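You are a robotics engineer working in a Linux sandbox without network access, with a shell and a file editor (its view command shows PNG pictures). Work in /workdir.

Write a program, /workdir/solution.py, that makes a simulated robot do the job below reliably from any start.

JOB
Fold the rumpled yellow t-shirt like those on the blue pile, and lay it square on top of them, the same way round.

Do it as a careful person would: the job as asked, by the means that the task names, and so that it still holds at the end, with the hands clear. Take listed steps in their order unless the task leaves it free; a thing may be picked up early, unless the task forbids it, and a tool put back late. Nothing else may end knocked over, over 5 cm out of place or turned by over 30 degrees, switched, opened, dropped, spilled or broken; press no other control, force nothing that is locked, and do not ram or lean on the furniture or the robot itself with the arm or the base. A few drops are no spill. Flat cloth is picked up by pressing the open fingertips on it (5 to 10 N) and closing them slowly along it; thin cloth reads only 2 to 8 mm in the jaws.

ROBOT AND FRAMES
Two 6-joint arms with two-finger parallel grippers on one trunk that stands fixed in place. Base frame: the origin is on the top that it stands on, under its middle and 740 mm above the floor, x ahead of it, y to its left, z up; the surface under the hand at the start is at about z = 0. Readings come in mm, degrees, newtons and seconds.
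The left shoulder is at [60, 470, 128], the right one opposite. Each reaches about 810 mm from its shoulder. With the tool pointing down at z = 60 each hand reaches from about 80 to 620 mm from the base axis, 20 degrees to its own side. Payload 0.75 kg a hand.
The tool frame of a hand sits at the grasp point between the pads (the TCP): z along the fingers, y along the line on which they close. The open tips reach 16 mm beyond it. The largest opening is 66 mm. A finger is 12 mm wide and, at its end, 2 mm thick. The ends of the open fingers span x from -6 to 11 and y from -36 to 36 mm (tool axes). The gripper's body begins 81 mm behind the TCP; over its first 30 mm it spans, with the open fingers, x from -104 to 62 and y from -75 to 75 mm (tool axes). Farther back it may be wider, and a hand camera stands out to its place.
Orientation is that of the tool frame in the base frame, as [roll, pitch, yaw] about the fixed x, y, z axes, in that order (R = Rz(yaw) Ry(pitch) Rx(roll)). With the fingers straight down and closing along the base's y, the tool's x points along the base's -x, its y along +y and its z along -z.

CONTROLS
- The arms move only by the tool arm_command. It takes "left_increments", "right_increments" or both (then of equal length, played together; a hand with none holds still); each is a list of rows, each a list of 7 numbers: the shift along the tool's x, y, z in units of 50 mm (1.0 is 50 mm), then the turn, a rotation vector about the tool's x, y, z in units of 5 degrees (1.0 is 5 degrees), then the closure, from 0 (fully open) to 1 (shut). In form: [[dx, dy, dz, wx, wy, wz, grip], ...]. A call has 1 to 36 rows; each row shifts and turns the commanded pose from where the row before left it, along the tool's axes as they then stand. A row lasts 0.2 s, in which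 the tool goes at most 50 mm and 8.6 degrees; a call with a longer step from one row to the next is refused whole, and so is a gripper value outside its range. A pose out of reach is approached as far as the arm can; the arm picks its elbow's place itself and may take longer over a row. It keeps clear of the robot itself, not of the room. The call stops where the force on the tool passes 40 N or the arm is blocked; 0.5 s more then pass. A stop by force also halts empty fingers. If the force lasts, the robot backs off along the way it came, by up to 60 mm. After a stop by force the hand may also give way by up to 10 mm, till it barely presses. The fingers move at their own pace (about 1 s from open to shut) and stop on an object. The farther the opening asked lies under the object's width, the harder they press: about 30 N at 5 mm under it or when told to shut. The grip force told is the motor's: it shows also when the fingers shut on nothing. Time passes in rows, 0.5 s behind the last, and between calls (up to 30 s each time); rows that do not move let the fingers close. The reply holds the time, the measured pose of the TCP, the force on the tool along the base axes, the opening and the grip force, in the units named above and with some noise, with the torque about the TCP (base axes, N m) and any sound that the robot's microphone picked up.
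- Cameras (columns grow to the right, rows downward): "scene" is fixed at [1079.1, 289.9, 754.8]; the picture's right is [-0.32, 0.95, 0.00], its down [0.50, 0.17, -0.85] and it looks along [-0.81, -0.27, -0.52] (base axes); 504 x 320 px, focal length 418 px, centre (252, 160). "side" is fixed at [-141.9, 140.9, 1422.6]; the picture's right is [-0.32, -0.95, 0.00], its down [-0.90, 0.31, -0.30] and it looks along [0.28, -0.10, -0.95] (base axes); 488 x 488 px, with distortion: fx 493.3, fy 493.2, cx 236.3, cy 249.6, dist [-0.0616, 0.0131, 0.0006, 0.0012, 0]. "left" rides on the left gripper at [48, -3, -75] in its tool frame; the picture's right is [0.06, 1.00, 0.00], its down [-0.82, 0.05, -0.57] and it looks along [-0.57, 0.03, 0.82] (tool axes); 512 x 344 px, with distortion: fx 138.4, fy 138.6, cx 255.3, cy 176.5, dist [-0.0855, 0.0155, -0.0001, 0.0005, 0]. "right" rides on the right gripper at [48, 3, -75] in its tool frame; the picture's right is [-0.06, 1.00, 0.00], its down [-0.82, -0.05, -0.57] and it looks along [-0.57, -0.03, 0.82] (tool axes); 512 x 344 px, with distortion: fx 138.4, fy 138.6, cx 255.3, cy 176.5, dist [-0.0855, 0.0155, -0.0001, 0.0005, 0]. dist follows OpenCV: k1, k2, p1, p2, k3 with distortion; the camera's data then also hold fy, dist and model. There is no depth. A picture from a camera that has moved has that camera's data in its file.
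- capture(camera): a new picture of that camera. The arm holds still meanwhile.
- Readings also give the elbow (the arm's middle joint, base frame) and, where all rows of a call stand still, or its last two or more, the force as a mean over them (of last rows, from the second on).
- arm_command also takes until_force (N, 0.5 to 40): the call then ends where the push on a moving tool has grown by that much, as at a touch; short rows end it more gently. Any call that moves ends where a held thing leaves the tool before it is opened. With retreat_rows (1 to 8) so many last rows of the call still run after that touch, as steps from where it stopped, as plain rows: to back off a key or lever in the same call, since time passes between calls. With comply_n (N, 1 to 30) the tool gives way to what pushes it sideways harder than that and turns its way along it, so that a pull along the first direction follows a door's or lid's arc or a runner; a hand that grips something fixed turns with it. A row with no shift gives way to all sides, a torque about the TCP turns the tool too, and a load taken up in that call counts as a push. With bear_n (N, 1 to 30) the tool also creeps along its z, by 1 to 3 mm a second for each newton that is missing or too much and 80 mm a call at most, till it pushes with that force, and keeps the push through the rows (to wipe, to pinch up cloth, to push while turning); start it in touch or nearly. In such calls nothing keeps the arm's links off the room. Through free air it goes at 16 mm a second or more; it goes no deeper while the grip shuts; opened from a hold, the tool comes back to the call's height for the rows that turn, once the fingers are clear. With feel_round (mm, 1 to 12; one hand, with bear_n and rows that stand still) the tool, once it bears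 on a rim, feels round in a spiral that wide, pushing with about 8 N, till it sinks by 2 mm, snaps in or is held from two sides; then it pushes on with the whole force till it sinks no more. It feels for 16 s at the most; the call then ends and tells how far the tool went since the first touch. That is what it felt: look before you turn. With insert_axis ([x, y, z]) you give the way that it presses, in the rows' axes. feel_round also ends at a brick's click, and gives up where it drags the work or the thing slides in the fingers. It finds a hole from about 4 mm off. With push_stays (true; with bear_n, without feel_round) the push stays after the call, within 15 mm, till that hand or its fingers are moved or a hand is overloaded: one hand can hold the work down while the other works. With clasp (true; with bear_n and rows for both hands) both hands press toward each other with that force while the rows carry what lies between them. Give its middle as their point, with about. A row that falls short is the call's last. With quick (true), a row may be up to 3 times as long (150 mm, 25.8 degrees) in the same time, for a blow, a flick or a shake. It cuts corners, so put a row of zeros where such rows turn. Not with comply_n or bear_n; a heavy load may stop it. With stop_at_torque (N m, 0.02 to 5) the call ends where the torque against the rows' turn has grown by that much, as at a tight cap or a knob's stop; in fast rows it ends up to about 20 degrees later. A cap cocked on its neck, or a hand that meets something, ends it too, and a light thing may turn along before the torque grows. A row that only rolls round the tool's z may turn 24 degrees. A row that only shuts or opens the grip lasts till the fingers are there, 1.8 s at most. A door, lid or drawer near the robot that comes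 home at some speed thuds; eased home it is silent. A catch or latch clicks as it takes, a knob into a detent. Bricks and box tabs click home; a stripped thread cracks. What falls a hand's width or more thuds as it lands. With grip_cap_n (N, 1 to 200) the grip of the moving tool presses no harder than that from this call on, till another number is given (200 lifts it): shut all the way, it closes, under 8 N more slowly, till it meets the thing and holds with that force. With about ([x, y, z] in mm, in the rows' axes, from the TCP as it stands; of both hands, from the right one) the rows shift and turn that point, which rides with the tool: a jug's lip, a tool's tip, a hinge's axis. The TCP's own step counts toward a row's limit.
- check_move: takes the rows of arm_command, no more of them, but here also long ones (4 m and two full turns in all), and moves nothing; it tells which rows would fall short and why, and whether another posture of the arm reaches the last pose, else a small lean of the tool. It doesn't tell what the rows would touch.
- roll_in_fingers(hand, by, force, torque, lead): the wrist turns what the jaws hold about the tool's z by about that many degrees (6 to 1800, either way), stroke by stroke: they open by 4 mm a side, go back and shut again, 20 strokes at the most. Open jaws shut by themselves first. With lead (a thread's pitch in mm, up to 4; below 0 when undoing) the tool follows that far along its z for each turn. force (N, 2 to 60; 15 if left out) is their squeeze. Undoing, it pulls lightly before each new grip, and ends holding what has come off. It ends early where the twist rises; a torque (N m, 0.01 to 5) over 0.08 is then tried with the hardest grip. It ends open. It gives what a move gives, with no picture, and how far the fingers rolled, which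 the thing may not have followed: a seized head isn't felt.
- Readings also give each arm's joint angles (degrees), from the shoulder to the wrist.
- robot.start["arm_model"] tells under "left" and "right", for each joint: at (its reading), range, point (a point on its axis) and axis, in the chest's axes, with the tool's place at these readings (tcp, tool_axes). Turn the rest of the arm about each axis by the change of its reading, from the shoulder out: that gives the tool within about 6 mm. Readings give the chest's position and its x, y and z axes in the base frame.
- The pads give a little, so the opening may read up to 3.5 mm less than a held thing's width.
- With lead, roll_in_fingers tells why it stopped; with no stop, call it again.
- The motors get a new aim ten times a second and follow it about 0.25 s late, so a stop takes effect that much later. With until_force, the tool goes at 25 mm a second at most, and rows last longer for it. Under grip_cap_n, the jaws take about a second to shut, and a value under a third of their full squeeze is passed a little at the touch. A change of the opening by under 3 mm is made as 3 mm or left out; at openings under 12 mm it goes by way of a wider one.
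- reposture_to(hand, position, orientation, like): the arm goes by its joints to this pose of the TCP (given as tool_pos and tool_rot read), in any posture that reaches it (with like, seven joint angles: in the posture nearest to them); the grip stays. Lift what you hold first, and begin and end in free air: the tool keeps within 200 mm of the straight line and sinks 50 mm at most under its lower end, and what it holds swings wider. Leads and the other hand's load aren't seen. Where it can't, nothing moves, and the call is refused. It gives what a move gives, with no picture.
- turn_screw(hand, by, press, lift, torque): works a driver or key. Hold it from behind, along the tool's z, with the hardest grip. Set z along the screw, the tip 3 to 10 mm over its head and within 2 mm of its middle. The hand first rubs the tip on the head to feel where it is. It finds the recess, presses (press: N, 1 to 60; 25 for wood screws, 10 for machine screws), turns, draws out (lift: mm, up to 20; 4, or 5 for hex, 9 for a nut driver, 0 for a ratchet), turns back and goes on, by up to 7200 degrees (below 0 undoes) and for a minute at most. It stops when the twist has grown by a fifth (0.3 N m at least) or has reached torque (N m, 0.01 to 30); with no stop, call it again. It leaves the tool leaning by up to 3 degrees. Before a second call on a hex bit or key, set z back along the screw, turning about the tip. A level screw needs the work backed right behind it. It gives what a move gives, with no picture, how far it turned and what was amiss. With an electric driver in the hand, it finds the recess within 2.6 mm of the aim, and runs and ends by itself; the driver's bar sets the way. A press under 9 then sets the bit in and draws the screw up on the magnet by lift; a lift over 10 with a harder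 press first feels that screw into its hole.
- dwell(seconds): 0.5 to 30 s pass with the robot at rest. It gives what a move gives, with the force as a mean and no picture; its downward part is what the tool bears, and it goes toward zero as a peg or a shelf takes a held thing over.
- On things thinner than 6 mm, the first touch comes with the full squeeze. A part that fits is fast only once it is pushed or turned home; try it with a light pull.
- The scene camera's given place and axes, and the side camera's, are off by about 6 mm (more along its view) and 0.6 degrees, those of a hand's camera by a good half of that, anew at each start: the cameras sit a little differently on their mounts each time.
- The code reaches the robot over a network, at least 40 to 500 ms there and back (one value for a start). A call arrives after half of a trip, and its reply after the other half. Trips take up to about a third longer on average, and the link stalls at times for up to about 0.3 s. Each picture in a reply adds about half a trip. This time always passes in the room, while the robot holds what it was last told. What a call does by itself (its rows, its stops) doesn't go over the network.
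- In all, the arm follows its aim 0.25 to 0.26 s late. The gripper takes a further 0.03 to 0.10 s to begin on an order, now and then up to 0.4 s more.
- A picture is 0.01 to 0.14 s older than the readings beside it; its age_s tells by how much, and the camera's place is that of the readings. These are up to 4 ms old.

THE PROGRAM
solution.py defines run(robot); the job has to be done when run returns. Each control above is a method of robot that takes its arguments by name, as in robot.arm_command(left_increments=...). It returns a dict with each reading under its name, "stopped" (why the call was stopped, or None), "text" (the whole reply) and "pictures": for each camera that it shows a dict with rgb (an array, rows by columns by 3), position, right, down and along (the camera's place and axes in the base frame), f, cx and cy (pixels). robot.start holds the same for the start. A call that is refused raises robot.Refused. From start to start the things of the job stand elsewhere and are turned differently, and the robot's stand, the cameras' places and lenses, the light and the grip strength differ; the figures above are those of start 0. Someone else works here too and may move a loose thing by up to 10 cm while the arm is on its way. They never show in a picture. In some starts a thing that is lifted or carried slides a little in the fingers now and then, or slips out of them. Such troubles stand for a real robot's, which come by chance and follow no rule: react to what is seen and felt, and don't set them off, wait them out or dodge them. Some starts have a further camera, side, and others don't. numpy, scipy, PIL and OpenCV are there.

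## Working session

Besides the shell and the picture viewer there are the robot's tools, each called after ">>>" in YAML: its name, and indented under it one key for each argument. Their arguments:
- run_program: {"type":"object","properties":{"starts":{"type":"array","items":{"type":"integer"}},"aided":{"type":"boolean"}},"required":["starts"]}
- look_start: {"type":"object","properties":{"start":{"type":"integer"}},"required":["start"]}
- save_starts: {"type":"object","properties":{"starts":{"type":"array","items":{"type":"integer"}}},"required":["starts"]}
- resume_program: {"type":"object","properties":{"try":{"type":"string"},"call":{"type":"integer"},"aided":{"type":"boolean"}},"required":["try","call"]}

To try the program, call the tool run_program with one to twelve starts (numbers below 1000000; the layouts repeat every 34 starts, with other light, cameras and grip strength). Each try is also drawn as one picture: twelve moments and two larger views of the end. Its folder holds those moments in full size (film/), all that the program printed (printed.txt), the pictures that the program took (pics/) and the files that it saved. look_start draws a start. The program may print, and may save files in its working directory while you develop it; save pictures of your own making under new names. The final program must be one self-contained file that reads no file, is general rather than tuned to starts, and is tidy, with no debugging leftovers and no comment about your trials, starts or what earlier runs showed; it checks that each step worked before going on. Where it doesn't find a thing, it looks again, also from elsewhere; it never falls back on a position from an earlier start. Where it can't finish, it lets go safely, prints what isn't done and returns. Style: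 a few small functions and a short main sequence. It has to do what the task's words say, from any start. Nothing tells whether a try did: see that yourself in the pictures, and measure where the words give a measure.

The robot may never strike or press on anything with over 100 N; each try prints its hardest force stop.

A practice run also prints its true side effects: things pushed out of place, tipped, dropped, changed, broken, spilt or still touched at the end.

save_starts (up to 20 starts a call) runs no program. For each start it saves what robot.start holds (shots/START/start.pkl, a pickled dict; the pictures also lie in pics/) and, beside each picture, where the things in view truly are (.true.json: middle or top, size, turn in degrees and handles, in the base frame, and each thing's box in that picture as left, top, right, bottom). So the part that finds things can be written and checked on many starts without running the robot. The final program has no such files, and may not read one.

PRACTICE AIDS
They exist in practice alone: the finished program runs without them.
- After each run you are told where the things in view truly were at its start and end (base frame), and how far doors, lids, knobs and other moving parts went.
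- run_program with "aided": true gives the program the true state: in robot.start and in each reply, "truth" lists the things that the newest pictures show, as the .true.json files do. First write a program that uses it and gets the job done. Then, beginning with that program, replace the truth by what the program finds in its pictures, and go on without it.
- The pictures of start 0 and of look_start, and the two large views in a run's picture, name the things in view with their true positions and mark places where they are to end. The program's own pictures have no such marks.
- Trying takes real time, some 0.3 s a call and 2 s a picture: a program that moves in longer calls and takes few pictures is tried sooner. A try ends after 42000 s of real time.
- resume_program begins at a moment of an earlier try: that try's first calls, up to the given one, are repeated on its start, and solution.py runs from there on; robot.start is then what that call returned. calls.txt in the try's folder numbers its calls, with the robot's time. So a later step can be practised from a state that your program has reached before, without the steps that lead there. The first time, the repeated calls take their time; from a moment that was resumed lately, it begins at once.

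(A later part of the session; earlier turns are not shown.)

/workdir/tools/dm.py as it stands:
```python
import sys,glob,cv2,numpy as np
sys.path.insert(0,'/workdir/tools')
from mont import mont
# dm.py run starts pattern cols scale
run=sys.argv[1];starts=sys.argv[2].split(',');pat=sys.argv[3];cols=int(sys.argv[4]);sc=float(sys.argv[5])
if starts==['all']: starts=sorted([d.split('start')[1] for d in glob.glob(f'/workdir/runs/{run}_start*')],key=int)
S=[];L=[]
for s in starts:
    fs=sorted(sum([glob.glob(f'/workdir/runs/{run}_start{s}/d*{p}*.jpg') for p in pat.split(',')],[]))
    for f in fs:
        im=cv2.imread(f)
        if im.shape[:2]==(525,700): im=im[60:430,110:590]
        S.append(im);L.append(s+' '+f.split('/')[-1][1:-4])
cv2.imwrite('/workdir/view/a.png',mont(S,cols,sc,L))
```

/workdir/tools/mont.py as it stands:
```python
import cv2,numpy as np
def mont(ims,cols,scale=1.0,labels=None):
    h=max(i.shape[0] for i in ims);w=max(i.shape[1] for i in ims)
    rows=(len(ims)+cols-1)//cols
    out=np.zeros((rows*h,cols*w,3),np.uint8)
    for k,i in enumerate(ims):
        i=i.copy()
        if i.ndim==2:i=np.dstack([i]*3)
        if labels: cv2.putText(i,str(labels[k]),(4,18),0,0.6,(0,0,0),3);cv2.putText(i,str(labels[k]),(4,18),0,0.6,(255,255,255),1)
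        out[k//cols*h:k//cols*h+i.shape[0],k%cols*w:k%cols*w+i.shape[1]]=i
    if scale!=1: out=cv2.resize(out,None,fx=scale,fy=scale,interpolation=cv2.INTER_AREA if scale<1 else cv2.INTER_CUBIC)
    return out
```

```bash
cd /workdir && for s in 0 1 2; do echo "=== $s"; awk '/strip \[/{f=1} f' runs/044_start$s/log.txt | grep -v -e saved -e sight | cut -c1-210 | sed -n '10,62p'; done
```

```text
=== 0
[ 2763] closed {'left': 1.3, 'right': 3.9}
[ 2786] t=214.8 | l [171, -152, 110] e[0, -2, -29] w40.3 F[1, -1, -3]  
[ 2800] t=215.6 | l [165, -131, 113] e[0, -2, -6] w66.0 F[2, -12, 2]  
[ 2802] truth [[293.0, -172.0, 10.0], [257.0, -162.0, 7.0], [317.0, 176.0, 15.0], [166.0, 163.0, 22.0]] [264.0, 255.0, 2.0] 0.47 32.0
[ 2818] t=216.6 | l [169, -157, 125] e[-1, 2, 8] w66.0 F[-2, 11, -2]  
[ 2820] truth [[293.0, -172.0, 10.0], [257.0, -162.0, 7.0], [317.0, 176.0, 15.0], [166.0, 163.0, 22.0]] [264.0, 255.0, 2.0] 0.47 32.0
[ 2851] t=218.7 | l [188, -180, 28] e[-2, 1, 12] w45.8 F[-2, 3, 12]  
[ 2891] t=221.4 | l [189, -185, 26] e[-1, -4, 9] w2.1 F[-2, 12, 7]  
[ 2891] closed {'left': 2.1}
[ 2938] t=224.9 | l [180, 138, 53] e[3, -4, -5] w2.1 F[2, -7, -2] | r [313, 167, 50] e[2, -2, -5] w3.9 F[-2, -7, 1]  
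[ 2959] t=226.3 | l [167, 142, 180] e[1, 1, -6] w36.1 F[1, 0, -3] | r [303, 131, 146] e[-3, 3, -25] w35.9 F[0, 0, -3]  
[ 2965] t=229.7 | l [254, 478, 272] e[-6, -2, 6] w66.0 F[-3, -1, -3] | r [458, -361, 325] e[0, 2, 19] w66.0 F[-7, -2, -5]  
[ 2966] pile [ 413. -375.] 45 [414.0, -370.0, 31.0] -44.0 [420.0, -377.0, -46.0]
[ 2968] t=232.6 | l [257, 479, 270] e[-3, -1, 4] w66.0 F[-1, -1, -3] | r [494, -503, 143] e[1, -2, 12] w66.0 F[1, 0, 2]  
[ 2970] t=235.0 | r [484, -496, 31] e[0, -4, 5] w66.0 F[1, -1, 2]  
[ 2971] t=236.0 | r [460, -471, 19] e[-1, -2, -7] w66.0 F[7, -1, -1]  
[ 2974] t=237.8 | r [422, -390, 24] e[1, -1, -2] w66.0 F[6, 0, -2]  
[ 2978] t=239.6 | r [381, -308, 26] e[1, 1, 0] w66.0 F[6, 2, -2]  
[ 2981] t=241.1 | r [338, -231, 27] e[-2, -2, 1] w66.0 F[-3, -4, 1]  
[ 2983] t=243.1 | r [358, -244, 142] e[-3, 5, -8] w66.0 F[1, 0, -3]  
[ 2985] t=246.5 | l [260, 479, 268] e[0, -1, 2] w66.0 F[-2, -1, -3] | r [310, -109, 308] e[3, 1, 3] w66.0 F[-4, -6, -5]  
[ 2986] t=247.7 | l [260, 480, 268] e[0, 0, 2] w66.0 F[-2, -2, -1] | r [268, -135, 345] e[2, 5, -1] w66.0 F[4, 6, 6]  
[ 2987] pile [ 238. -180.] 49 [241.0, -180.0, 31.0] -40.0 [244.0, -180.0, -43.0]
[ 2988] t=248.7 | l [262, 481, 268] e[2, 1, 2] w66.0 F[0, -1, 2] | r [262, -140, 306] e[1, 2, 0] w66.0 F[5, 6, 5]  
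[ 2988] pile [ 238. -180.] 48 [241.0, -180.0, 31.0] -40.0 [244.0, -180.0, -43.0]
[ 2991] t=252.7 | l [261, 481, 266] e[1, 1, 0] w66.0 F[3, 0, 3] | r [132, -73, 136] e[-2, -2, 6] w66.0 F[0, 2, 2]  
[ 2993] t=255.1 | r [143, -80, 35] e[0, 0, 11] w66.0 F[0, 1, 2]  ["right hand out of reach, approached as far as the arm can: row 9 (row 9: the arm would meet the robot's body; short by 9.0 mm and 2.0 degrees)"
[ 2993] t=255.8 | r [143, -80, 35] e[-22, 20, 12] w66.0 F[0, 2, 2]  ["right hand out of reach, approached as far as the arm can: row 1 (row 1: the arm would meet the robot's body; short by 14.0 mm and 8.0 degre
[ 2995] t=257.6 | r [181, -128, 17] e[-42, 36, -6] w66.0 F[-14, 14, 16]  
[ 2997] t=259.6 | r [189, -132, 118] e[31, -24, -24] w66.0 F[0, 0, -4]  
[ 3000] t=263.6 | l [261, 481, 265] e[1, 1, -1] w66.0 F[4, 0, 2] | r [453, -360, 306] e[-3, 3, 0] w66.0 F[-7, -1, -6]  
[ 3002] t=265.4 | l [261, 481, 265] e[1, 1, -1] w66.0 F[3, 0, 2] | r [343, -215, 345] e[3, -2, -1] w66.0 F[-2, -2, -4]  
[ 3003] t=266.5 | l [260, 481, 265] e[0, 1, -1] w66.0 F[3, 1, 0] | r [310, -178, 308] e[1, 3, 2] w66.0 F[6, 5, 5]  
[ 3004] pile [ 278. -215.] 48 [281.0, -214.0, 31.0] -42.0 [285.0, -214.0, -44.0]
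[ 3006] t=270.3 | l [260, 480, 265] e[0, 0, -1] w66.0 F[1, 1, 0] | r [172, -101, 142] e[-2, 2, 14] w66.0 F[0, 0, 2]  
[ 3008] t=272.7 | r [179, -106, 27] e[-4, 6, 4] w66.0 F[-1, 1, 2]  
[ 3008] t=273.9 | r [205, -132, 16] e[-2, 0, -8] w66.0 F[0, 6, -2]  
[ 3012] t=275.6 | r [273, -207, 24] e[-2, 6, 0] w65.8 F[-1, 6, 3]  
[ 3015] t=277.4 | r [342, -281, 26] e[0, 12, 3] w66.0 F[-4, 7, 10]  
[ 3017] t=279.4 | r [321, -288, 138] e[2, -15, -10] w66.0 F[1, 0, -2]  
[ 3020] t=283.6 | l [260, 480, 265] e[0, 0, -1] w66.0 F[0, 1, 0] | r [458, -370, 302] e[2, -7, -4] w66.0 F[-8, -1, -5]  
[ 3021] pile [ 423. -360.] 50 [425.0, -355.0, 31.0] -40.0 [426.0, -349.0, -41.0]
[ 3021] TROUBLE the pile could not be slid into place
[ 3021] plan [ 237.5 -162.5] 90 210
[ 3023] t=285.8 | l [259, 480, 265] e[-1, 0, -1] w66.0 F[1, 1, -2] | r [267, -484, 268] e[7, -4, 2] w66.0 F[3, 1, 3]  
[ 3023] print 0
[ 3023] state side  0 40
[ 3023] truth [[272.0, 148.0, 40.0], [230.0, 219.0, 21.0], [314.0, 187.0, 12.0], [166.0, 167.0, 18.0]] [258.0, 262.0, 2.0] 0.25 57.0
[ 3025] t=288.4 | l [261, 116, 315] e[2, -1, -1] w66.0 F[-4, 5, -5] | r [261, -484, 266] e[1, -4, 0] w66.0 F[3, -2, 3]  
[ 3026] t=290.0 | l [260, 124, 154] e[0, -1, -1] w66.0 F[1, -4, 1] | r [260, -481, 266] e[0, -1, 0] w66.0 F[2, -2, 2]  
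[ 3031] t=291.7 | l [261, 124, 51] e[1, -1, 4] w66.0 F[0, -1, 2]  
[ 3057] t=294.3 | l [261, 125, 48] e[1, 0, 1] w0.0 F[-1, 0, 2]  
[ 3057] closed {'left': 0.0}
=== 1
[ 2677] t=227.6 | l [253, 478, 272] e[-7, -2, 6] w65.9 F[-3, -1, -4] | r [485, -429, 318] e[-3, 2, 12] w65.9 F[-7, -2, -5]  
[ 2677] pile [ 475. -431.] 47 [485.0, -441.0, 31.0] -44.0 [491.0, -448.0, -46.0]
[ 2679] t=230.3 | l [259, 479, 270] e[-1, -1, 4] w65.9 F[-2, -1, -2] | r [571, -547, 141] e[3, 0, 10] w65.9 F[1, -1, 1]  
[ 2681] t=232.8 | r [561, -541, 30] e[2, -3, 4] w65.9 F[1, -1, 2]  
[ 2682] t=233.8 | r [537, -521, 19] e[2, -5, -7] w65.9 F[9, -3, 0]  
[ 2686] t=235.7 | r [484, -444, 24] e[-1, 1, -2] w65.9 F[7, -1, 0]  
[ 2689] t=237.3 | r [435, -371, 26] e[0, 2, 0] w65.9 F[7, 1, -2]  
[ 2693] t=238.9 | r [384, -301, 24] e[0, 0, -2] w65.9 F[6, 0, -2]  
[ 2696] t=240.6 | r [334, -232, 25] e[0, -2, -1] w65.9 F[5, 2, -2]  
[ 2698] t=242.7 | r [352, -248, 146] e[-4, 2, -5] w65.9 F[1, 0, -3]  
[ 2700] t=246.1 | l [260, 479, 270] e[0, -1, 4] w65.9 F[-1, -1, 0] | r [300, -106, 310] e[1, 1, 4] w65.9 F[-5, -7, -6]  
[ 2702] t=247.5 | l [262, 480, 269] e[2, 0, 3] w65.9 F[0, -1, 3] | r [247, -143, 344] e[3, 7, -2] w65.9 F[4, 6, 5]  
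[ 2703] pile [ 212. -194.] 58 [228.0, -189.0, 31.0] -35.0 [228.0, -187.0, -37.0]
[ 2704] t=248.6 | l [261, 480, 266] e[1, 0, 0] w65.9 F[2, -1, 3] | r [234, -153, 305] e[1, 2, -1] w65.9 F[4, 6, 4]  
[ 2705] pile [ 210. -194.] 56 [228.0, -189.0, 31.0] -35.0 [228.0, -187.0, -37.0]
[ 2707] t=252.8 | l [261, 480, 265] e[1, 0, -1] w65.9 F[3, 1, 2] | r [94, -103, 138] e[0, -3, 7] w65.9 F[0, 0, 2]  
[ 2709] t=255.3 | r [101, -106, 27] e[-3, 0, 2] w65.9 F[0, 1, 2]  
[ 2710] t=256.4 | r [130, -125, 22] e[1, -3, -1] w65.9 F[0, -5, 0]  
[ 2712] t=258.0 | r [192, -180, 19] e[-2, 1, -4] w65.9 F[-1, 6, -2]  
[ 2716] t=259.8 | r [259, -237, 27] e[-2, 4, 4] w65.9 F[-2, 7, 3]  
[ 2720] t=261.7 | r [328, -295, 28] e[1, 5, 5] w65.9 F[-3, 5, 8]  
[ 2724] t=263.5 | r [393, -355, 28] e[0, 4, 5] w65.9 F[-5, 2, 7]  
[ 2726] t=265.6 | r [368, -356, 138] e[0, -13, -10] w65.9 F[0, -1, -3]  
[ 2727] t=267.9 | l [261, 480, 265] e[1, 0, -1] w65.9 F[3, 0, 2] | r [490, -431, 306] e[2, -1, 0] w65.9 F[-7, -1, -5]  
[ 2729] t=269.2 | l [260, 480, 265] e[0, 0, -1] w65.9 F[1, -1, 0] | r [438, -387, 343] e[3, -2, -3] w65.9 F[6, 1, 5]  
[ 2729] pile [ 477. -373.] 62 [492.0, -381.0, 31.0] -30.0 [488.0, -377.0, -29.0]
[ 2729] TROUBLE the pile could not be slid into place
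[ 2730] plan [ 237.5 -175. ] 90 258
[ 2731] t=271.5 | l [259, 480, 265] e[-1, 0, -1] w65.9 F[1, 1, -2] | r [259, -479, 270] e[-1, 1, 4] w65.9 F[2, 1, 2]  
[ 2732] print 0
[ 2732] state side  0 34
[ 2732] truth [[250.0, 145.0, 36.0], [196.0, 177.0, 57.0], [293.0, 173.0, 6.0], [168.0, 181.0, 9.0]] [236.0, 253.0, 2.0] 0.24 62.0
[ 2734] t=274.3 | l [250, 116, 313] e[0, -1, -3] w65.9 F[-4, 6, -5] | r [259, -480, 268] e[-1, 0, 2] w65.9 F[1, 1, 1]  
[ 2736] t=276.0 | l [244, 176, 156] e[1, 1, 1] w65.9 F[3, -4, 1] | r [259, -480, 268] e[-1, 0, 2] w65.9 F[1, 1, 3]  
[ 2746] t=277.8 | l [244, 174, 50] e[1, -1, 3] w65.9 F[-1, -1, 2]  
[ 2795] t=280.4 | l [243, 176, 47] e[1, 1, 0] w1.8 F[0, -1, 2]  
[ 2795] closed {'left': 1.8}
[ 2795] plan [287.5 -12.5] 90 56
[ 2853] t=284.3 | l [279, -8, 485] e[-3, -7, -13] w1.8 F[0, 1, -3] | r [259, -480, 266] e[-1, 0, 0] w65.9 F[3, 1, 2]  
[ 2888] t=288.1 | l [287, 392, 159] e[0, 4, 10] w1.8 F[4, -2, 0]  
[ 2899] t=289.1 | l [288, 390, 111] e[1, 2, 5] w1.8 F[1, 1, 3]  
[ 2914] t=290.6 | l [286, 387, 230] e[-1, -1, -6] w65.9 F[0, 1, -3]  
[ 2926] t=292.6 | l [264, 100, 313] e[-4, -2, -2] w65.9 F[-1, 5, -5]  
[ 2928] t=294.4 | l [362, 20, 187] e[0, 2, 3] w65.9 F[0, 0, 2]  
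[ 2931] t=297.8 | l [388, -8, 119] e[0, -1, -3] w65.9 F[0, -1, 2]  
[ 2931] truth [[248.0, 429.0, -20.0], [163.0, 167.0, 18.0], [396.0, -41.0, 5.0], [225.0, 119.0, 20.0]] [324.0, 85.0, 3.0] 0.43 39.0
[ 2938] t=300.0 | l [378, -4, 23] e[4, 2, 5] w46.1 F[1, -2, 6]  
[ 2973] t=302.9 | l [379, -4, 22] e[5, 1, 4] w3.2 F[1, -3, 11]  
[ 2973] closed {'left': 3.2}
[ 2973] plan [262.5 -62.5] 90 199
[ 3019] t=307.4 | l [261, -58, 556] e[4, -11, -25] w3.2 F[0, 0, -4] | r [260, -480, 266] e[0, 0, 0] w65.9 F[2, 1, 2]  
[ 3061] t=312.1 | l [262, 434, 195] e[0, 6, 16] w3.2 F[3, -1, 2]  
[ 3087] t=314.7 | r [221, -95, 306] e[2, -6, -8] w65.9 F[-2, -5, -4]  
=== 2
[ 2438] t=220.2 | l [254, 475, 273] e[-6, -5, 7] w63.5 F[-2, -1, -5] | r [489, -442, 320] e[-1, 2, 14] w64.3 F[-7, -1, -4]  
[ 2439] pile [ 493. -444.] 46 [485.0, -441.0, 31.0] -44.0 [491.0, -448.0, -46.0]
[ 2441] t=223.4 | l [259, 478, 271] e[-1, -2, 5] w63.5 F[-3, -1, -1] | r [586, -561, 140] e[2, -1, 9] w64.3 F[-3, 0, 0]  
[ 2443] t=226.0 | r [573, -555, 16] e[-2, -3, -10] w64.3 F[9, -2, 0]  
[ 2444] t=227.3 | r [552, -530, 22] e[0, -1, -4] w64.3 F[9, -2, -2]  
[ 2448] t=229.3 | r [503, -457, 28] e[1, -2, 2] w64.3 F[7, -1, -2]  
[ 2452] t=231.3 | r [453, -381, 28] e[2, -1, 2] w64.3 F[6, -1, 0]  
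[ 2456] t=233.4 | r [403, -306, 27] e[2, 0, 1] w64.3 F[5, 1, -2]  
[ 2460] t=235.4 | r [352, -232, 25] e[2, -1, -1] w64.3 F[6, 3, -1]  
[ 2463] t=237.7 | r [365, -250, 146] e[-6, 2, -5] w64.3 F[0, 0, -2]  
[ 2466] t=241.3 | l [261, 479, 271] e[1, -1, 5] w63.5 F[0, -1, 1] | r [311, -120, 312] e[2, 2, 6] w64.3 F[-5, -6, -4]  
[ 2468] t=243.1 | l [262, 479, 268] e[2, -1, 2] w63.5 F[2, -1, 3] | r [276, -140, 344] e[2, 9, -2] w64.3 F[3, 5, 4]  
[ 2469] pile [ 248. -184.] 56 [243.0, -196.0, 31.0] -35.0 [243.0, -193.0, -37.0]
[ 2470] t=244.7 | l [261, 480, 266] e[1, 0, 0] w63.5 F[2, -1, 3] | r [272, -145, 305] e[0, 1, -1] w64.3 F[4, 6, 3]  
[ 2470] pile [ 247. -185.] 57 [243.0, -196.0, 31.0] -35.0 [243.0, -193.0, -37.0]
[ 2473] t=249.2 | l [261, 480, 266] e[1, 0, 0] w63.5 F[3, 0, 2] | r [132, -85, 135] e[-2, -2, 6] w64.3 F[-1, 0, 2]  
[ 2475] t=251.8 | r [147, -92, 26] e[3, -3, 1] w64.3 F[0, 1, 1]  
[ 2475] t=253.0 | r [168, -106, 25] e[-1, 0, 2] w64.3 F[0, 1, 1]  
[ 2479] t=255.1 | r [227, -168, 23] e[-4, 3, -1] w64.2 F[-1, 6, 2]  
[ 2483] t=257.1 | r [291, -232, 26] e[-1, 3, 3] w64.2 F[-2, 6, 4]  
[ 2486] t=259.1 | r [356, -296, 27] e[2, 4, 4] w64.3 F[-2, 4, 6]  
[ 2490] t=261.2 | r [416, -361, 27] e[1, 4, 4] w64.5 F[-4, 2, 7]  
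[ 2492] t=263.4 | r [389, -362, 138] e[-2, -13, -10] w64.3 F[1, 0, -3]  
[ 2494] t=265.5 | l [260, 480, 265] e[0, 0, -1] w63.5 F[3, -2, 2] | r [487, -445, 305] e[-3, -1, -1] w64.3 F[-6, 0, -4]  
[ 2494] pile [ 503. -439.] 55 [494.0, -436.0, 31.0] -36.0 [495.0, -430.0, -36.0]
[ 2494] TROUBLE the pile could not be slid into place
[ 2494] plan [ 237.5 -162.5] 90 210
[ 2496] t=268.2 | l [260, 480, 265] e[0, 0, -1] w63.5 F[3, 0, 3] | r [264, -480, 269] e[4, 0, 3] w64.3 F[2, 1, 2]  
[ 2497] print 0
[ 2497] state side  0 34
[ 2497] truth [[265.0, 156.0, 40.0], [220.0, 172.0, 35.0], [306.0, 166.0, 9.0], [163.0, 153.0, 14.0]] [230.0, 240.0, 2.0] 0.23 54.0
[ 2498] t=271.5 | l [253, 110, 313] e[-2, 4, -3] w63.5 F[-4, 8, -4] | r [260, -480, 266] e[0, 0, 0] w64.3 F[2, 0, 3]  
[ 2500] t=273.7 | l [231, 156, 152] e[3, -2, -2] w63.5 F[3, -6, 0] | r [260, -480, 266] e[0, 0, 0] w64.3 F[3, 0, 3]  
[ 2511] t=275.8 | l [229, 157, 51] e[2, 0, 4] w63.5 F[1, -1, 2]  
[ 2571] t=278.6 | l [229, 159, 48] e[2, 2, 1] w0.0 F[0, 0, 1]  
[ 2571] closed {'left': 0.0}
[ 2605] t=280.2 | l [227, 161, 166] e[-1, 3, -11] w65.9 F[0, 0, -3]  
[ 2613] t=281.8 | l [245, 116, 318] e[-3, -3, 2] w65.9 F[-3, 7, -5] | r [260, -480, 266] e[0, 0, 0] w64.3 F[3, 0, 2]  
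[ 2615] t=284.3 | l [226, 156, 129] e[1, -2, -1] w65.9 F[4, -6, 0] | r [260, -480, 266] e[0, 0, 0] w64.3 F[3, 0, 3]  
[ 2635] t=286.3 | l [226, 156, 30] e[1, -2, 8] w65.9 F[-1, -1, 4]  
[ 2733] t=289.7 | l [228, 156, 26] e[3, -1, 4] w3.8 F[1, 2, 9]  
[ 2733] closed {'left': 3.8}
[ 2733] plan [262.5 -25. ] 90 64
[ 2814] t=294.0 | l [256, -22, 480] e[-1, -10, -18] w3.8 F[2, -5, 2] | r [260, -480, 266] e[0, 0, 0] w64.3 F[3, -1, 3]  
[ 2865] t=298.0 | l [261, 381, 161] e[-1, 6, 11] w3.7 F[4, -2, 2]  
[ 2877] t=299.3 | l [263, 380, 113] e[0, 5, 7] w3.7 F[2, 0, 2]  
[ 2893] t=300.9 | l [259, 376, 230] e[-4, 1, -6] w65.8 F[0, 1, -2]  
[ 2912] t=303.1 | l [246, 91, 311] e[0, 0, -5] w65.8 F[-2, 6, -5]  
[ 2930] t=305.3 | l [291, 71, 187] e[-2, -3, 1] w65.8 F[-3, 5, -1]  
[ 2958] t=308.6 | l [278, 130, 119] e[1, -1, -2] w65.8 F[4, -7, 0]  
[ 2961] truth [[244.0, 431.0, -50.0], [178.0, 441.0, 14.0], [242.0, 185.0, 1.0], [353.0, 165.0, 2.0]] [235.0, 111.0, 3.0] 0.35 71.0
[ 2979] t=311.1 | l [259, 127, 26] e[4, 2, 8] w45.8 F[2, -1, 3]  
[ 3004] t=313.2 | l [259, 126, 21] e[5, 0, 3] w5.1 F[0, 1, 6]  
```

```bash
cd /workdir && python tools/dm.py 044 all packet,laid 7 1.0; ls view
```

```text
009.png
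010.png
a.png
b.png
sc0.png
sc1.png
sc2.png
top0.png
top1.png
```

View /workdir/view/a.png

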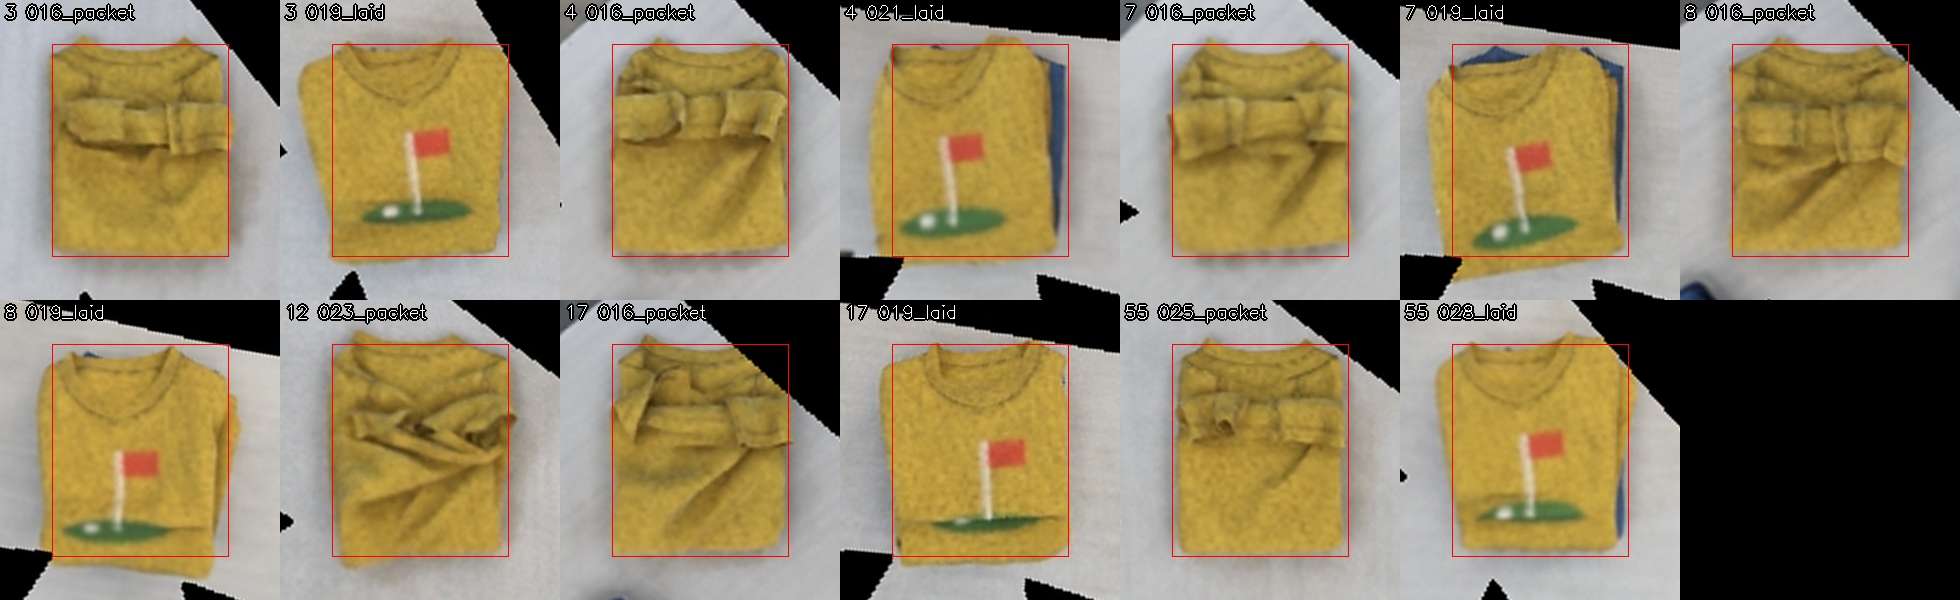

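```bash
cd /workdir && for s in 7 4 12; do echo "=== $s"; awk '/ packet \[/{f=1} f' runs/044_start$s/log.txt | grep -v -e saved -e truth | cut -c1-250 | sed -n '1,44p'; grep ' pile \[' runs/044_start$s/log.txt; done
```

```text
=== 7
[ 2122] packet [205. 179.] [ 280. -147.] -85.42607879638672
[ 2124] t=232.1 | l [259, 479, 268] e[-1, -1, 2] w65.6 F[4, -1, 3] | r [308, 151, 116] e[4, -3, -6] w63.8 F[-4, -11, -2]  
[ 2125] flag right [2. 0.] 95
[ 2128] t=237.8 | l [325, 205, 133] e[2, 1, 6] w65.6 F[1, 0, 1] | r [258, -477, 268] e[-2, 3, 2] w63.8 F[1, 1, -3]  
[ 2129] flag left [4. 5.] 107
[ 2132] t=241.9 | l [385, -14, 109] e[1, 4, -7] w65.6 F[-7, 10, -1] | r [191, -48, 128] e[3, -4, 2] w63.8 F[0, -6, -1]  
[ 2133] sight {'left': array([-25. ,   2.5]), 'right': array([-15. ,  22.5])}
[ 2151] t=245.5 | l [319, -45, 26] e[3, 2, 2] w47.7 F[0, -1, 1] | r [186, -44, 27] e[-1, 4, 3] w48.1 F[-2, 1, 8]  
[ 2183] t=247.1 | l [320, -47, 26] e[4, 1, 2] w48.2 F[0, 4, 10] | r [186, -44, 27] e[-1, 4, 3] w47.9 F[-2, 4, 12]  
[ 2272] t=249.9 | l [317, -54, 25] e[1, -7, 6] w7.2 F[2, -2, 11] | r [190, -48, 25] e[2, 0, 7] w7.7 F[-2, -2, 12]  
[ 2272] straddled {'left': 7.2, 'right': 7.7}
[ 2373] t=253.4 | l [311, -121, 268] e[-9, -5, -27] w6.6 F[5, -12, 4] | r [190, -120, 289] e[0, -1, -11] w7.2 F[0, -4, -4]  
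[ 2487] t=258.4 | l [222, 324, 309] e[-5, -5, 9] w6.5 F[0, -8, 2] | r [145, 200, 286] e[10, 0, -8] w7.1 F[2, -4, -2]  
[ 2622] t=263.3 | l [413, 178, 77] e[-4, -1, 4] w6.5 F[-11, 3, 1] | r [324, 61, 79] e[-4, 0, 6] w7.1 F[-1, 0, 0]  
[ 2674] t=265.5 | l [450, 182, 185] e[3, 4, -12] w36.5 F[2, -2, -2] | r [345, 24, 173] e[-4, 1, -15] w36.1 F[1, 0, -3]  
[ 2676] t=269.4 | l [331, 142, 308] e[5, 2, 2] w66.0 F[6, -8, 6] | r [253, -478, 277] e[-7, 2, 11] w64.1 F[0, 1, -3]  
[ 2677] laid [[-1.0, 23.0], [24.0, -4.0]] [-7.  7.] {'shirt': {'name': 'yellow t-shirt', 'centre': [308.0, 162.0, 56.0], 'corners': [[294.0, 293.0, 43.0], [172.0, 170.0, 42.0], [341.0, 38.0, 76.0], [425.0, 187.0, 68.0]], 'top_z': 82.0, 'own_corners':
[ 2680] t=274.0 | l [196, 61, 136] e[1, 1, 8] w66.0 F[0, -1, 2] | r [257, -480, 276] e[-3, 0, 10] w64.1 F[0, 1, 2]  
[ 2682] t=276.8 | l [202, 70, 27] e[-2, -1, 4] w66.0 F[1, -2, 2]  
[ 2687] t=278.1 | l [220, 96, 16] e[-3, 1, -7] w66.0 F[1, -8, -1]  
[ 2728] t=280.4 | l [293, 168, 24] e[-2, -3, 1] w66.0 F[0, -7, 1]  
[ 2775] t=282.7 | l [366, 240, 29] e[-2, -8, 6] w66.0 F[-3, -7, 6]  
[ 2826] t=285.1 | l [438, 315, 31] e[-1, -8, 8] w66.0 F[-7, -4, 10]  
[ 2866] t=287.6 | l [422, 317, 136] e[2, 17, -13] w66.0 F[0, 1, -3]  
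[ 2875] t=292.3 | l [482, 408, 303] e[5, 0, -3] w66.0 F[7, -1, 5] | r [260, -480, 270] e[0, 0, 4] w64.1 F[1, 0, 2]  
[ 2877] t=294.4 | l [435, 389, 347] e[2, 2, 2] w66.0 F[6, 0, 4] | r [261, -480, 267] e[1, 0, 1] w64.1 F[0, 1, 2]  
[ 2878] pile [518. 368.] 140 [509.0, 401.0, 31.0] 43.0 [502.0, 396.0, 45.0]
[ 2879] t=297.4 | l [262, 482, 271] e[2, 2, 5] w66.0 F[3, 0, 3] | r [261, -480, 266] e[1, 0, 0] w64.1 F[1, 2, 2]  
[   13] pile [515. 405.] 140 [512.0, 414.0, 31.0] 46.0 [518.0, 420.0, 44.0]
[ 2093] pile [513. 403.] 139 [512.0, 414.0, 31.0] 46.0 [518.0, 420.0, 44.0]
[ 2119] pile [297. 175.] 142 [298.0, 188.0, 31.0] 49.0 [298.0, 191.0, 48.0]
[ 2878] pile [518. 368.] 140 [509.0, 401.0, 31.0] 43.0 [502.0, 396.0, 45.0]
=== 4
[ 1900] packet [207. 175.] [ 263. -157.] -82.01067304611206
[ 1902] t=206.0 | l [259, 480, 268] e[-1, 0, 2] w65.6 F[3, -1, 3] | r [301, 143, 117] e[2, -1, -7] w63.8 F[-4, -7, -1]  
[ 1903] flag right [ -2. -10.] 100
[ 1906] t=210.8 | l [319, 184, 131] e[4, -2, 4] w65.6 F[1, -1, 2] | r [256, -475, 271] e[-4, 5, 5] w63.8 F[1, 0, -3]  
[ 1907] flag left [-9. -6.] 109
[ 1909] t=214.2 | l [362, -22, 109] e[2, 3, -7] w65.6 F[-8, 10, -2] | r [168, -61, 121] e[0, -5, -5] w63.8 F[0, -7, -2]  
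[ 1911] t=216.2 | l [333, -14, 103] e[0, -4, -12] w65.6 F[8, -9, 0] | r [163, -37, 123] e[2, -1, -3] w63.8 F[1, -9, -2]  
[ 1913] sight {'left': array([-27.5,  15. ]), 'right': array([-5., 20.])}
[ 1926] t=218.9 | l [290, -41, 34] e[-1, 2, 11] w48.4 F[-1, 1, 2] | r [178, -60, 29] e[0, 1, 6] w48.0 F[0, 2, 2]  
[ 1958] t=220.2 | l [291, -45, 19] e[0, -2, -4] w48.4 F[0, 2, 3] | r [178, -59, 29] e[0, 2, 6] w46.6 F[-3, -1, 16]  
[ 2061] t=222.5 | l [290, -46, 22] e[-1, -3, 4] w7.3 F[2, 1, 5] | r [182, -59, 29] e[4, 2, 10] w8.8 F[-3, -2, 22]  
[ 2061] straddled {'left': 7.3, 'right': 8.8}
[ 2149] t=225.6 | l [290, -119, 276] e[-10, -9, -20] w6.4 F[2, -7, 1] | r [186, -140, 284] e[0, -4, -16] w6.8 F[0, -4, -4]  
[ 2256] t=230.4 | l [213, 302, 312] e[-3, -7, 12] w5.9 F[-1, -11, 3] | r [143, 193, 284] e[18, 1, -10] w6.8 F[3, -5, -2]  
[ 2390] t=234.8 | l [385, 136, 77] e[-8, -6, 4] w5.3 F[-12, 2, 1] | r [298, 37, 80] e[-7, 2, 7] w6.6 F[3, 6, 1]  
[ 2435] t=236.8 | l [433, 147, 183] e[12, 8, -14] w36.3 F[0, 0, -3] | r [314, -4, 170] e[-9, 0, -18] w35.6 F[1, 0, -3]  
[ 2438] t=240.4 | l [315, 128, 311] e[2, 4, 5] w64.2 F[6, -8, 6] | r [258, -479, 276] e[-2, 1, 10] w63.8 F[-1, 0, -3]  
[ 2438] laid [[7.0, 8.0], [22.0, -13.0]] [ 2. 14.] {'shirt': {'name': 'yellow t-shirt', 'centre': [281.0, 137.0, 55.0], 'corners': [[260.0, 263.0, 53.0], [145.0, 154.0, 49.0], [305.0, 13.0, 70.0], [406.0, 150.0, 61.0]], 'top_z': 77.0, 'own_corners': 
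[ 2441] t=244.4 | l [184, 52, 143] e[-1, 6, 15] w64.2 F[1, -2, 2] | r [260, -480, 275] e[0, 0, 9] w63.8 F[4, 0, 3]  
[ 2443] t=246.9 | l [192, 54, 25] e[-1, -2, 2] w64.2 F[0, -2, 2]  
[ 2453] t=248.1 | l [214, 80, 15] e[-1, 1, -8] w64.2 F[1, -9, -2]  
[ 2488] t=249.8 | l [264, 137, 27] e[-7, -6, 4] w64.2 F[-2, -8, 5]  
[ 2529] t=251.8 | l [324, 195, 31] e[-3, -13, 8] w64.2 F[-4, -9, 10]  
[ 2575] t=253.8 | l [385, 256, 34] e[2, -15, 11] w64.0 F[-8, -11, 22]  
[ 2606] t=255.2 | l [393, 266, 34] e[-45, -70, 11] w64.2 F[0, 2, -1] stopped in row 3 (left hand): the force on the tool passed its limit at 40 N (the readings are from after the stop); the commanded pose is now the measured one 
[ 2629] t=257.3 | l [370, 244, 150] e[-3, 1, -9] w64.2 F[0, 0, -4]  
[ 2632] t=261.9 | l [491, 415, 298] e[1, -4, -7] w64.2 F[0, 0, -2] | r [261, -480, 272] e[1, 0, 6] w63.8 F[3, 0, 3]  
[ 2634] t=263.7 | l [435, 335, 349] e[4, 2, 3] w64.2 F[5, -1, 1] | r [261, -480, 267] e[1, 0, 1] w63.8 F[3, 0, 3]  
[ 2635] pile [479. 322.] 129 [484.0, 333.0, 31.0] 39.0 [476.0, 327.0, 33.0]
[ 2637] t=267.1 | l [400, 174, 142] e[-1, -2, 13] w64.2 F[2, -1, 2] | r [261, -480, 266] e[1, 0, 0] w63.8 F[4, 0, 4]  
[ 2639] t=269.6 | l [406, 180, 28] e[-4, -5, 5] w64.2 F[1, 0, 3]  
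[ 2644] t=271.0 | l [433, 203, 24] e[-2, -2, 1] w64.2 F[-1, -1, 2]  
[ 2677] t=272.9 | l [468, 297, 20] e[3, -2, -3] w64.2 F[3, -4, 2]  
[ 2692] t=275.1 | l [440, 286, 137] e[-3, 6, -11] w64.2 F[-1, 0, -3]  
[ 2693] t=277.2 | l [490, 422, 307] e[0, 3, 2] w64.2 F[-6, 0, -6] | r [260, -480, 266] e[0, 0, 0] w63.8 F[3, -1, 2]  
[ 2694] pile [508. 418.] 128 [516.0, 428.0, 31.0] 38.0 [507.0, 422.0, 32.0]
[ 2696] t=279.6 | l [265, 479, 271] e[5, -1, 5] w64.2 F[3, 0, 2] | r [260, -480, 266] e[0, 0, 0] w63.8 F[2, -1, 2]  
[   12] pile [508. 417.] 133 [512.0, 414.0, 31.0] 46.0 [518.0, 420.0, 44.0]
[ 1874] pile [510. 417.] 133 [512.0, 414.0, 31.0] 46.0 [518.0, 420.0, 44.0]
[ 1897] pile [286. 161.] 137 [281.0, 157.0, 31.0] 50.0 [279.0, 159.0, 48.0]
[ 2635] pile [479. 322.] 129 [484.0, 333.0, 31.0] 39.0 [476.0, 327.0, 33.0]
[ 2694] pile [508. 418.] 128 [516.0, 428.0, 31.0] 38.0 [507.0, 422.0, 32.0]
=== 12
[ 2841] packet [223. 182.] [ 259. -220.] -94.39871215820312
[ 2843] t=292.7 | l [261, 478, 268] e[1, -2, 2] w66.1 F[3, -1, 3] | r [257, 174, 120] e[3, 1, -1] w63.8 F[-1, 0, 2]  
[ 2844] flag right [ 3. 15.] 120
[ 2845] t=294.9 | l [261, 480, 268] e[1, 0, 2] w66.1 F[4, -1, 4] | r [257, 181, 119] e[1, -2, 1] w63.8 F[0, 0, 1]  
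[ 2846] flag right [ 3. 15.] 122
[ 2849] t=300.2 | l [270, 191, 130] e[0, 3, 3] w66.1 F[0, 0, 2] | r [257, -478, 265] e[-3, 2, -1] w63.8 F[0, 1, -2]  
[ 2850] flag left [1. 6.] 106
[ 2852] t=304.3 | l [332, -66, 110] e[-2, 2, -6] w66.1 F[-2, 4, 1] | r [192, -98, 127] e[1, -2, 1] w63.8 F[0, -6, -1]  
[ 2854] sight {'left': array([-17.5, -15. ]), 'right': array([-12.5,   2.5])}
[ 2869] t=307.3 | l [327, -124, 40] e[13, 7, 19] w47.6 F[-2, 12, 18] | r [189, -118, 27] e[2, 3, 5] w48.1 F[0, 1, 2]  
[ 2892] t=308.7 | l [328, -125, 40] e[13, 5, 19] w47.0 F[5, 2, 18] | r [190, -119, 24] e[2, 2, 2] w47.3 F[-4, 3, 15]  
[ 2914] t=310.0 | l [331, -122, 29] e[17, 9, 13] w6.1 F[3, -6, 1] | r [191, -120, 22] e[3, 1, 5] w6.4 F[-1, -1, 5] stopped in row 3 (left hand): the force on the tool passed its limit at 40 N (the readings are from after the stop); the commanded pose
[ 2914] straddled {'left': 6.1, 'right': 6.4}
[ 2947] t=312.1 | l [329, -126, 38] e[8, 71, -252] w31.0 F[-9, 10, 1] | r [190, -118, 22] e[4, 73, -278] w31.3 F[0, 6, -2]  ['left hand out of reach, approached as far as the arm can: row 4 (row 4: joint 6 at its end (1 is at the shoulder); short by 
[ 2969] t=313.6 | l [330, -127, 39] e[8, 70, -251] w8.4 F[-8, 11, 1] | r [189, -118, 25] e[3, 74, -275] w9.6 F[0, 4, -2]  ['left hand out of reach, approached as far as the arm can: row 1 (row 1: joint 6 at its end (1 is at the shoulder); short by 2.
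[ 2990] t=315.1 | l [331, -128, 34] e[1, -2, -5] w3.5 F[6, -8, 1] | r [189, -118, 26] e[0, 0, 1] w5.8 F[1, 4, -1]  
[ 3010] t=316.7 | l [359, -82, 129] e[2, -3, -14] w65.5 F[0, 0, -4] | r [161, -103, 140] e[4, -4, -5] w65.8 F[0, 0, -3]  
[ 3016] t=317.9 | l [358, -76, 152] e[65, -226, -154] w65.5 F[5, -6, 0] | r [161, -119, 155] e[-99, 361, -111] w65.8 F[0, 6, 1]  ['left hand out of reach, approached as far as the arm can: row 2 (row 2: joint 6 at its end (1 is at the shoulder); shor
[ 3018] t=319.4 | l [358, -76, 158] e[76, -240, -188] w65.5 F[-8, 8, -2] | r [164, -126, 157] e[-96, 354, -109] w65.8 F[0, 7, 0]  ['left hand out of reach, approached as far as the arm can: row 1 (row 1: joint 6 at its end (1 is at the shoulder); sho
[ 3019] t=321.0 | l [358, -76, 162] e[66, -226, -144] w65.5 F[-9, 9, -2] | r [164, -133, 159] e[-96, 347, -107] w65.8 F[0, 6, 0]  ['left hand out of reach, approached as far as the arm can: row 1 (row 1: joint 6 at its end (1 is at the shoulder); sho
[ 3021] t=322.7 | l [359, -77, 163] e[-78, -244, 34] w65.5 F[-8, 8, -2] | r [167, -143, 162] e[-93, 337, -104] w65.8 F[1, 6, 1]  ['left hand out of reach, approached as far as the arm can: row 1 (row 1: joint 6 at its end (1 is at the shoulder); shor
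[ 3021] TROUBLE a hand was held up
[ 3022] t=323.7 | l [359, -76, 164] e[99, -556, -102] w65.5 F[-8, 8, -3] | r [172, -157, 167] e[-88, 323, -99] w65.8 F[0, 6, 1]  ['left hand out of reach, approached as far as the arm can: row 1 (row 1: joint 6 at its end (1 is at the shoulder); shor
[    9] pile [215. 195.] 180 [219.0, 205.0, 31.0] 91.0 [220.0, 213.0, 89.0]
[ 2826] pile [215. 195.] 180 [219.0, 205.0, 31.0] 91.0 [220.0, 213.0, 89.0]
[ 2838] pile [266. 186.] 180 [269.0, 199.0, 31.0] 93.0 [261.0, 204.0, 90.0]
```

```bash
cd /workdir && cat tools/pic.py tools/grid.py tools/dm.py; ls runs/044_start7/pics | tail -30; tail -45 runs/044_start7/calls.txt | cut -c1-110
```

```text
import json,cv2,numpy as np,os
def load(f):
    p=json.load(open(f.replace('.png','.json')));p['rgb']=cv2.imread(f)[...,::-1].copy();return p
def program():
    cwd=os.getcwd();os.makedirs('/tmp/x_start1',exist_ok=True);os.chdir('/tmp/x_start1');G={};exec(open('/workdir/solution.py').read(),G);os.chdir(cwd);return G
import cv2,sys,numpy as np
# grid.py height cols file:x0,y0,x1,y1 ...
H,C=int(sys.argv[1]),int(sys.argv[2]);S=[]
for a in sys.argv[3:]:
    f,b=a.split(':') if ':' in a else (a,'0,0,9999,9999');x0,y0,x1,y1=map(int,b.split(','));im=cv2.imread(f)[y0:y1,x0:x1]
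    S.append(cv2.resize(im,(int(im.shape[1]*H/im.shape[0]),H),interpolation=cv2.INTER_CUBIC))
R=[np.hstack(S[i:i+C]) for i in range(0,len(S),C)];w=max(r.shape[1] for r in R)
cv2.imwrite('/workdir/view/a.png',np.vstack([np.pad(r,((0,0),(0,w-r.shape[1]),(0,0))) for r in R]))
import sys,glob,cv2,numpy as np
sys.path.insert(0,'/workdir/tools')
from mont import mont
# dm.py run starts pattern cols scale
run=sys.argv[1];starts=sys.argv[2].split(',');pat=sys.argv[3];cols=int(sys.argv[4]);sc=float(sys.argv[5])
if starts==['all']: starts=sorted([d.split('start')[1] for d in glob.glob(f'/workdir/runs/{run}_start*')],key=int)
S=[];L=[]
for s in starts:
    fs=sorted(sum([glob.glob(f'/workdir/runs/{run}_start{s}/d*{p}*.jpg') for p in pat.split(',')],[]))
    for f in fs:
        im=cv2.imread(f)
        if im.shape[:2]==(525,700): im=im[60:430,110:590]
        S.append(im);L.append(s+' '+f.split('/')[-1][1:-4])
cv2.imwrite('/workdir/view/a.png',mont(S,cols,sc,L))
092_right.json
092_right.png
100_side.json
100_side.png
103_left.json
103_left.png
104_right.json
104_right.png
111_left.json
111_left.png
122_left.json
122_left.png
124_right.json
124_right.png
126_right.json
126_right.png
129_left.json
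129_left.png
131_left.json
131_left.png
132_right.json
132_right.png
143_left.json
143_left.png
153_left.json
153_left.png
155_left.json
155_left.png
157_scene.json
157_scene.png
83 193.8 s arm_command
84 197.7 s arm_command
85 199.6 s arm_command
86 203.4 s arm_command
87 204.0 s capture
88 207.5 s arm_command
89 210.3 s arm_command
90 211.7 s arm_command
91 214.0 s arm_command
92 216.2 s arm_command
93 218.5 s arm_command
94 220.9 s arm_command
95 224.8 s arm_command
96 225.3 s capture
97 228.6 s arm_command
98 229.0 s capture
99 232.1 s arm_command
100 232.6 s capture
101 237.8 s arm_command
102 238.3 s capture
103 241.9 s arm_command
104 242.4 s capture
105 243.2 s capture
106 245.5 s arm_command
107 247.1 s arm_command
108 249.9 s arm_command
109 253.4 s arm_command
110 258.4 s arm_command
111 263.3 s arm_command
112 265.5 s arm_command
113 269.4 s arm_command
114 269.9 s capture
115 274.0 s arm_command
116 276.8 s arm_command
117 278.1 s arm_command
118 280.4 s arm_command
119 282.7 s arm_command
120 285.1 s arm_command
121 287.6 s arm_command
122 292.3 s arm_command
123 292.7 s capture
124 294.4 s arm_command
125 295.1 s capture
126 297.4 s arm_command
127 298.0 s capture
```

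```bash
cd /workdir && ls runs/043_start7/*.jpg | tail -12; ls runs/044_start7/film; python - <<'E'
import cv2,glob,numpy as np
S=[]
for s in (7,17,4,8):
    fs=sorted(glob.glob(f'/workdir/runs/043_start{s}/d*hang*.jpg')+glob.glob(f'/workdir/runs/043_start{s}/d*over*.jpg')+glob.glob(f'/workdir/runs/043_start{s}/d*lift*.jpg'))
    print(fs)
    S+= [cv2.resize(cv2.imread(f)[40:260,140:400],None,fx=2,fy=2,interpolation=cv2.INTER_CUBIC) for f in fs[-2:]]
cv2.imwrite('/workdir/view/a.png',np.vstack([np.hstack(S[i:i+4]) for i in range(0,len(S)//4*4,4)]))
E
```

```text
runs/043_start7/d015_sight.jpg
runs/043_start7/d016_hang.jpg
runs/043_start7/d017_strip.jpg
runs/043_start7/d018_sight.jpg
runs/043_start7/d019_sight.jpg
runs/043_start7/d020_hang.jpg
runs/043_start7/d021_packet.jpg
runs/043_start7/d022_sight.jpg
runs/043_start7/d023_sight.jpg
runs/043_start7/d024_hang.jpg
runs/043_start7/d025_laid.jpg
runs/043_start7/d026_end.jpg
00_0s.png
01_16s.png
02_28s.png
03_55s.png
04_77s.png
05_99s.png
06_114s.png
07_146s.png
08_175s.png
09_225s.png
10_269s.png
11_298s.png
['/workdir/runs/043_start7/d004_hang.jpg', '/workdir/runs/043_start7/d008_hang.jpg', '/workdir/runs/043_start7/d012_hang.jpg', '/workdir/runs/043_start7/d016_hang.jpg', '/workdir/runs/043_start7/d020_hang.jpg', '/workdir/runs/043_start7/d024_hang.jpg']
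['/workdir/runs/043_start17/d004_hang.jpg', '/workdir/runs/043_start17/d008_hang.jpg', '/workdir/runs/043_start17/d012_hang.jpg', '/workdir/runs/043_start17/d016_hang.jpg', '/workdir/runs/043_start17/d020_hang.jpg', '/workdir/runs/043_start17/d024_hang.jpg']
['/workdir/runs/043_start4/d004_hang.jpg', '/workdir/runs/043_start4/d008_hang.jpg', '/workdir/runs/043_start4/d012_hang.jpg', '/workdir/runs/043_start4/d016_hang.jpg', '/workdir/runs/043_start4/d020_hang.jpg', '/workdir/runs/043_start4/d024_hang.jpg']
['/workdir/runs/043_start8/d004_hang.jpg', '/workdir/runs/043_start8/d008_hang.jpg', '/workdir/runs/043_start8/d012_hang.jpg', '/workdir/runs/043_start8/d016_hang.jpg', '/workdir/runs/043_start8/d020_hang.jpg', '/workdir/runs/043_start8/d024_hang.jpg', '/workdir/runs/043_start8/d028_hang.jpg', '/workdir/runs/043_start8/d032_hang.jpg']
```

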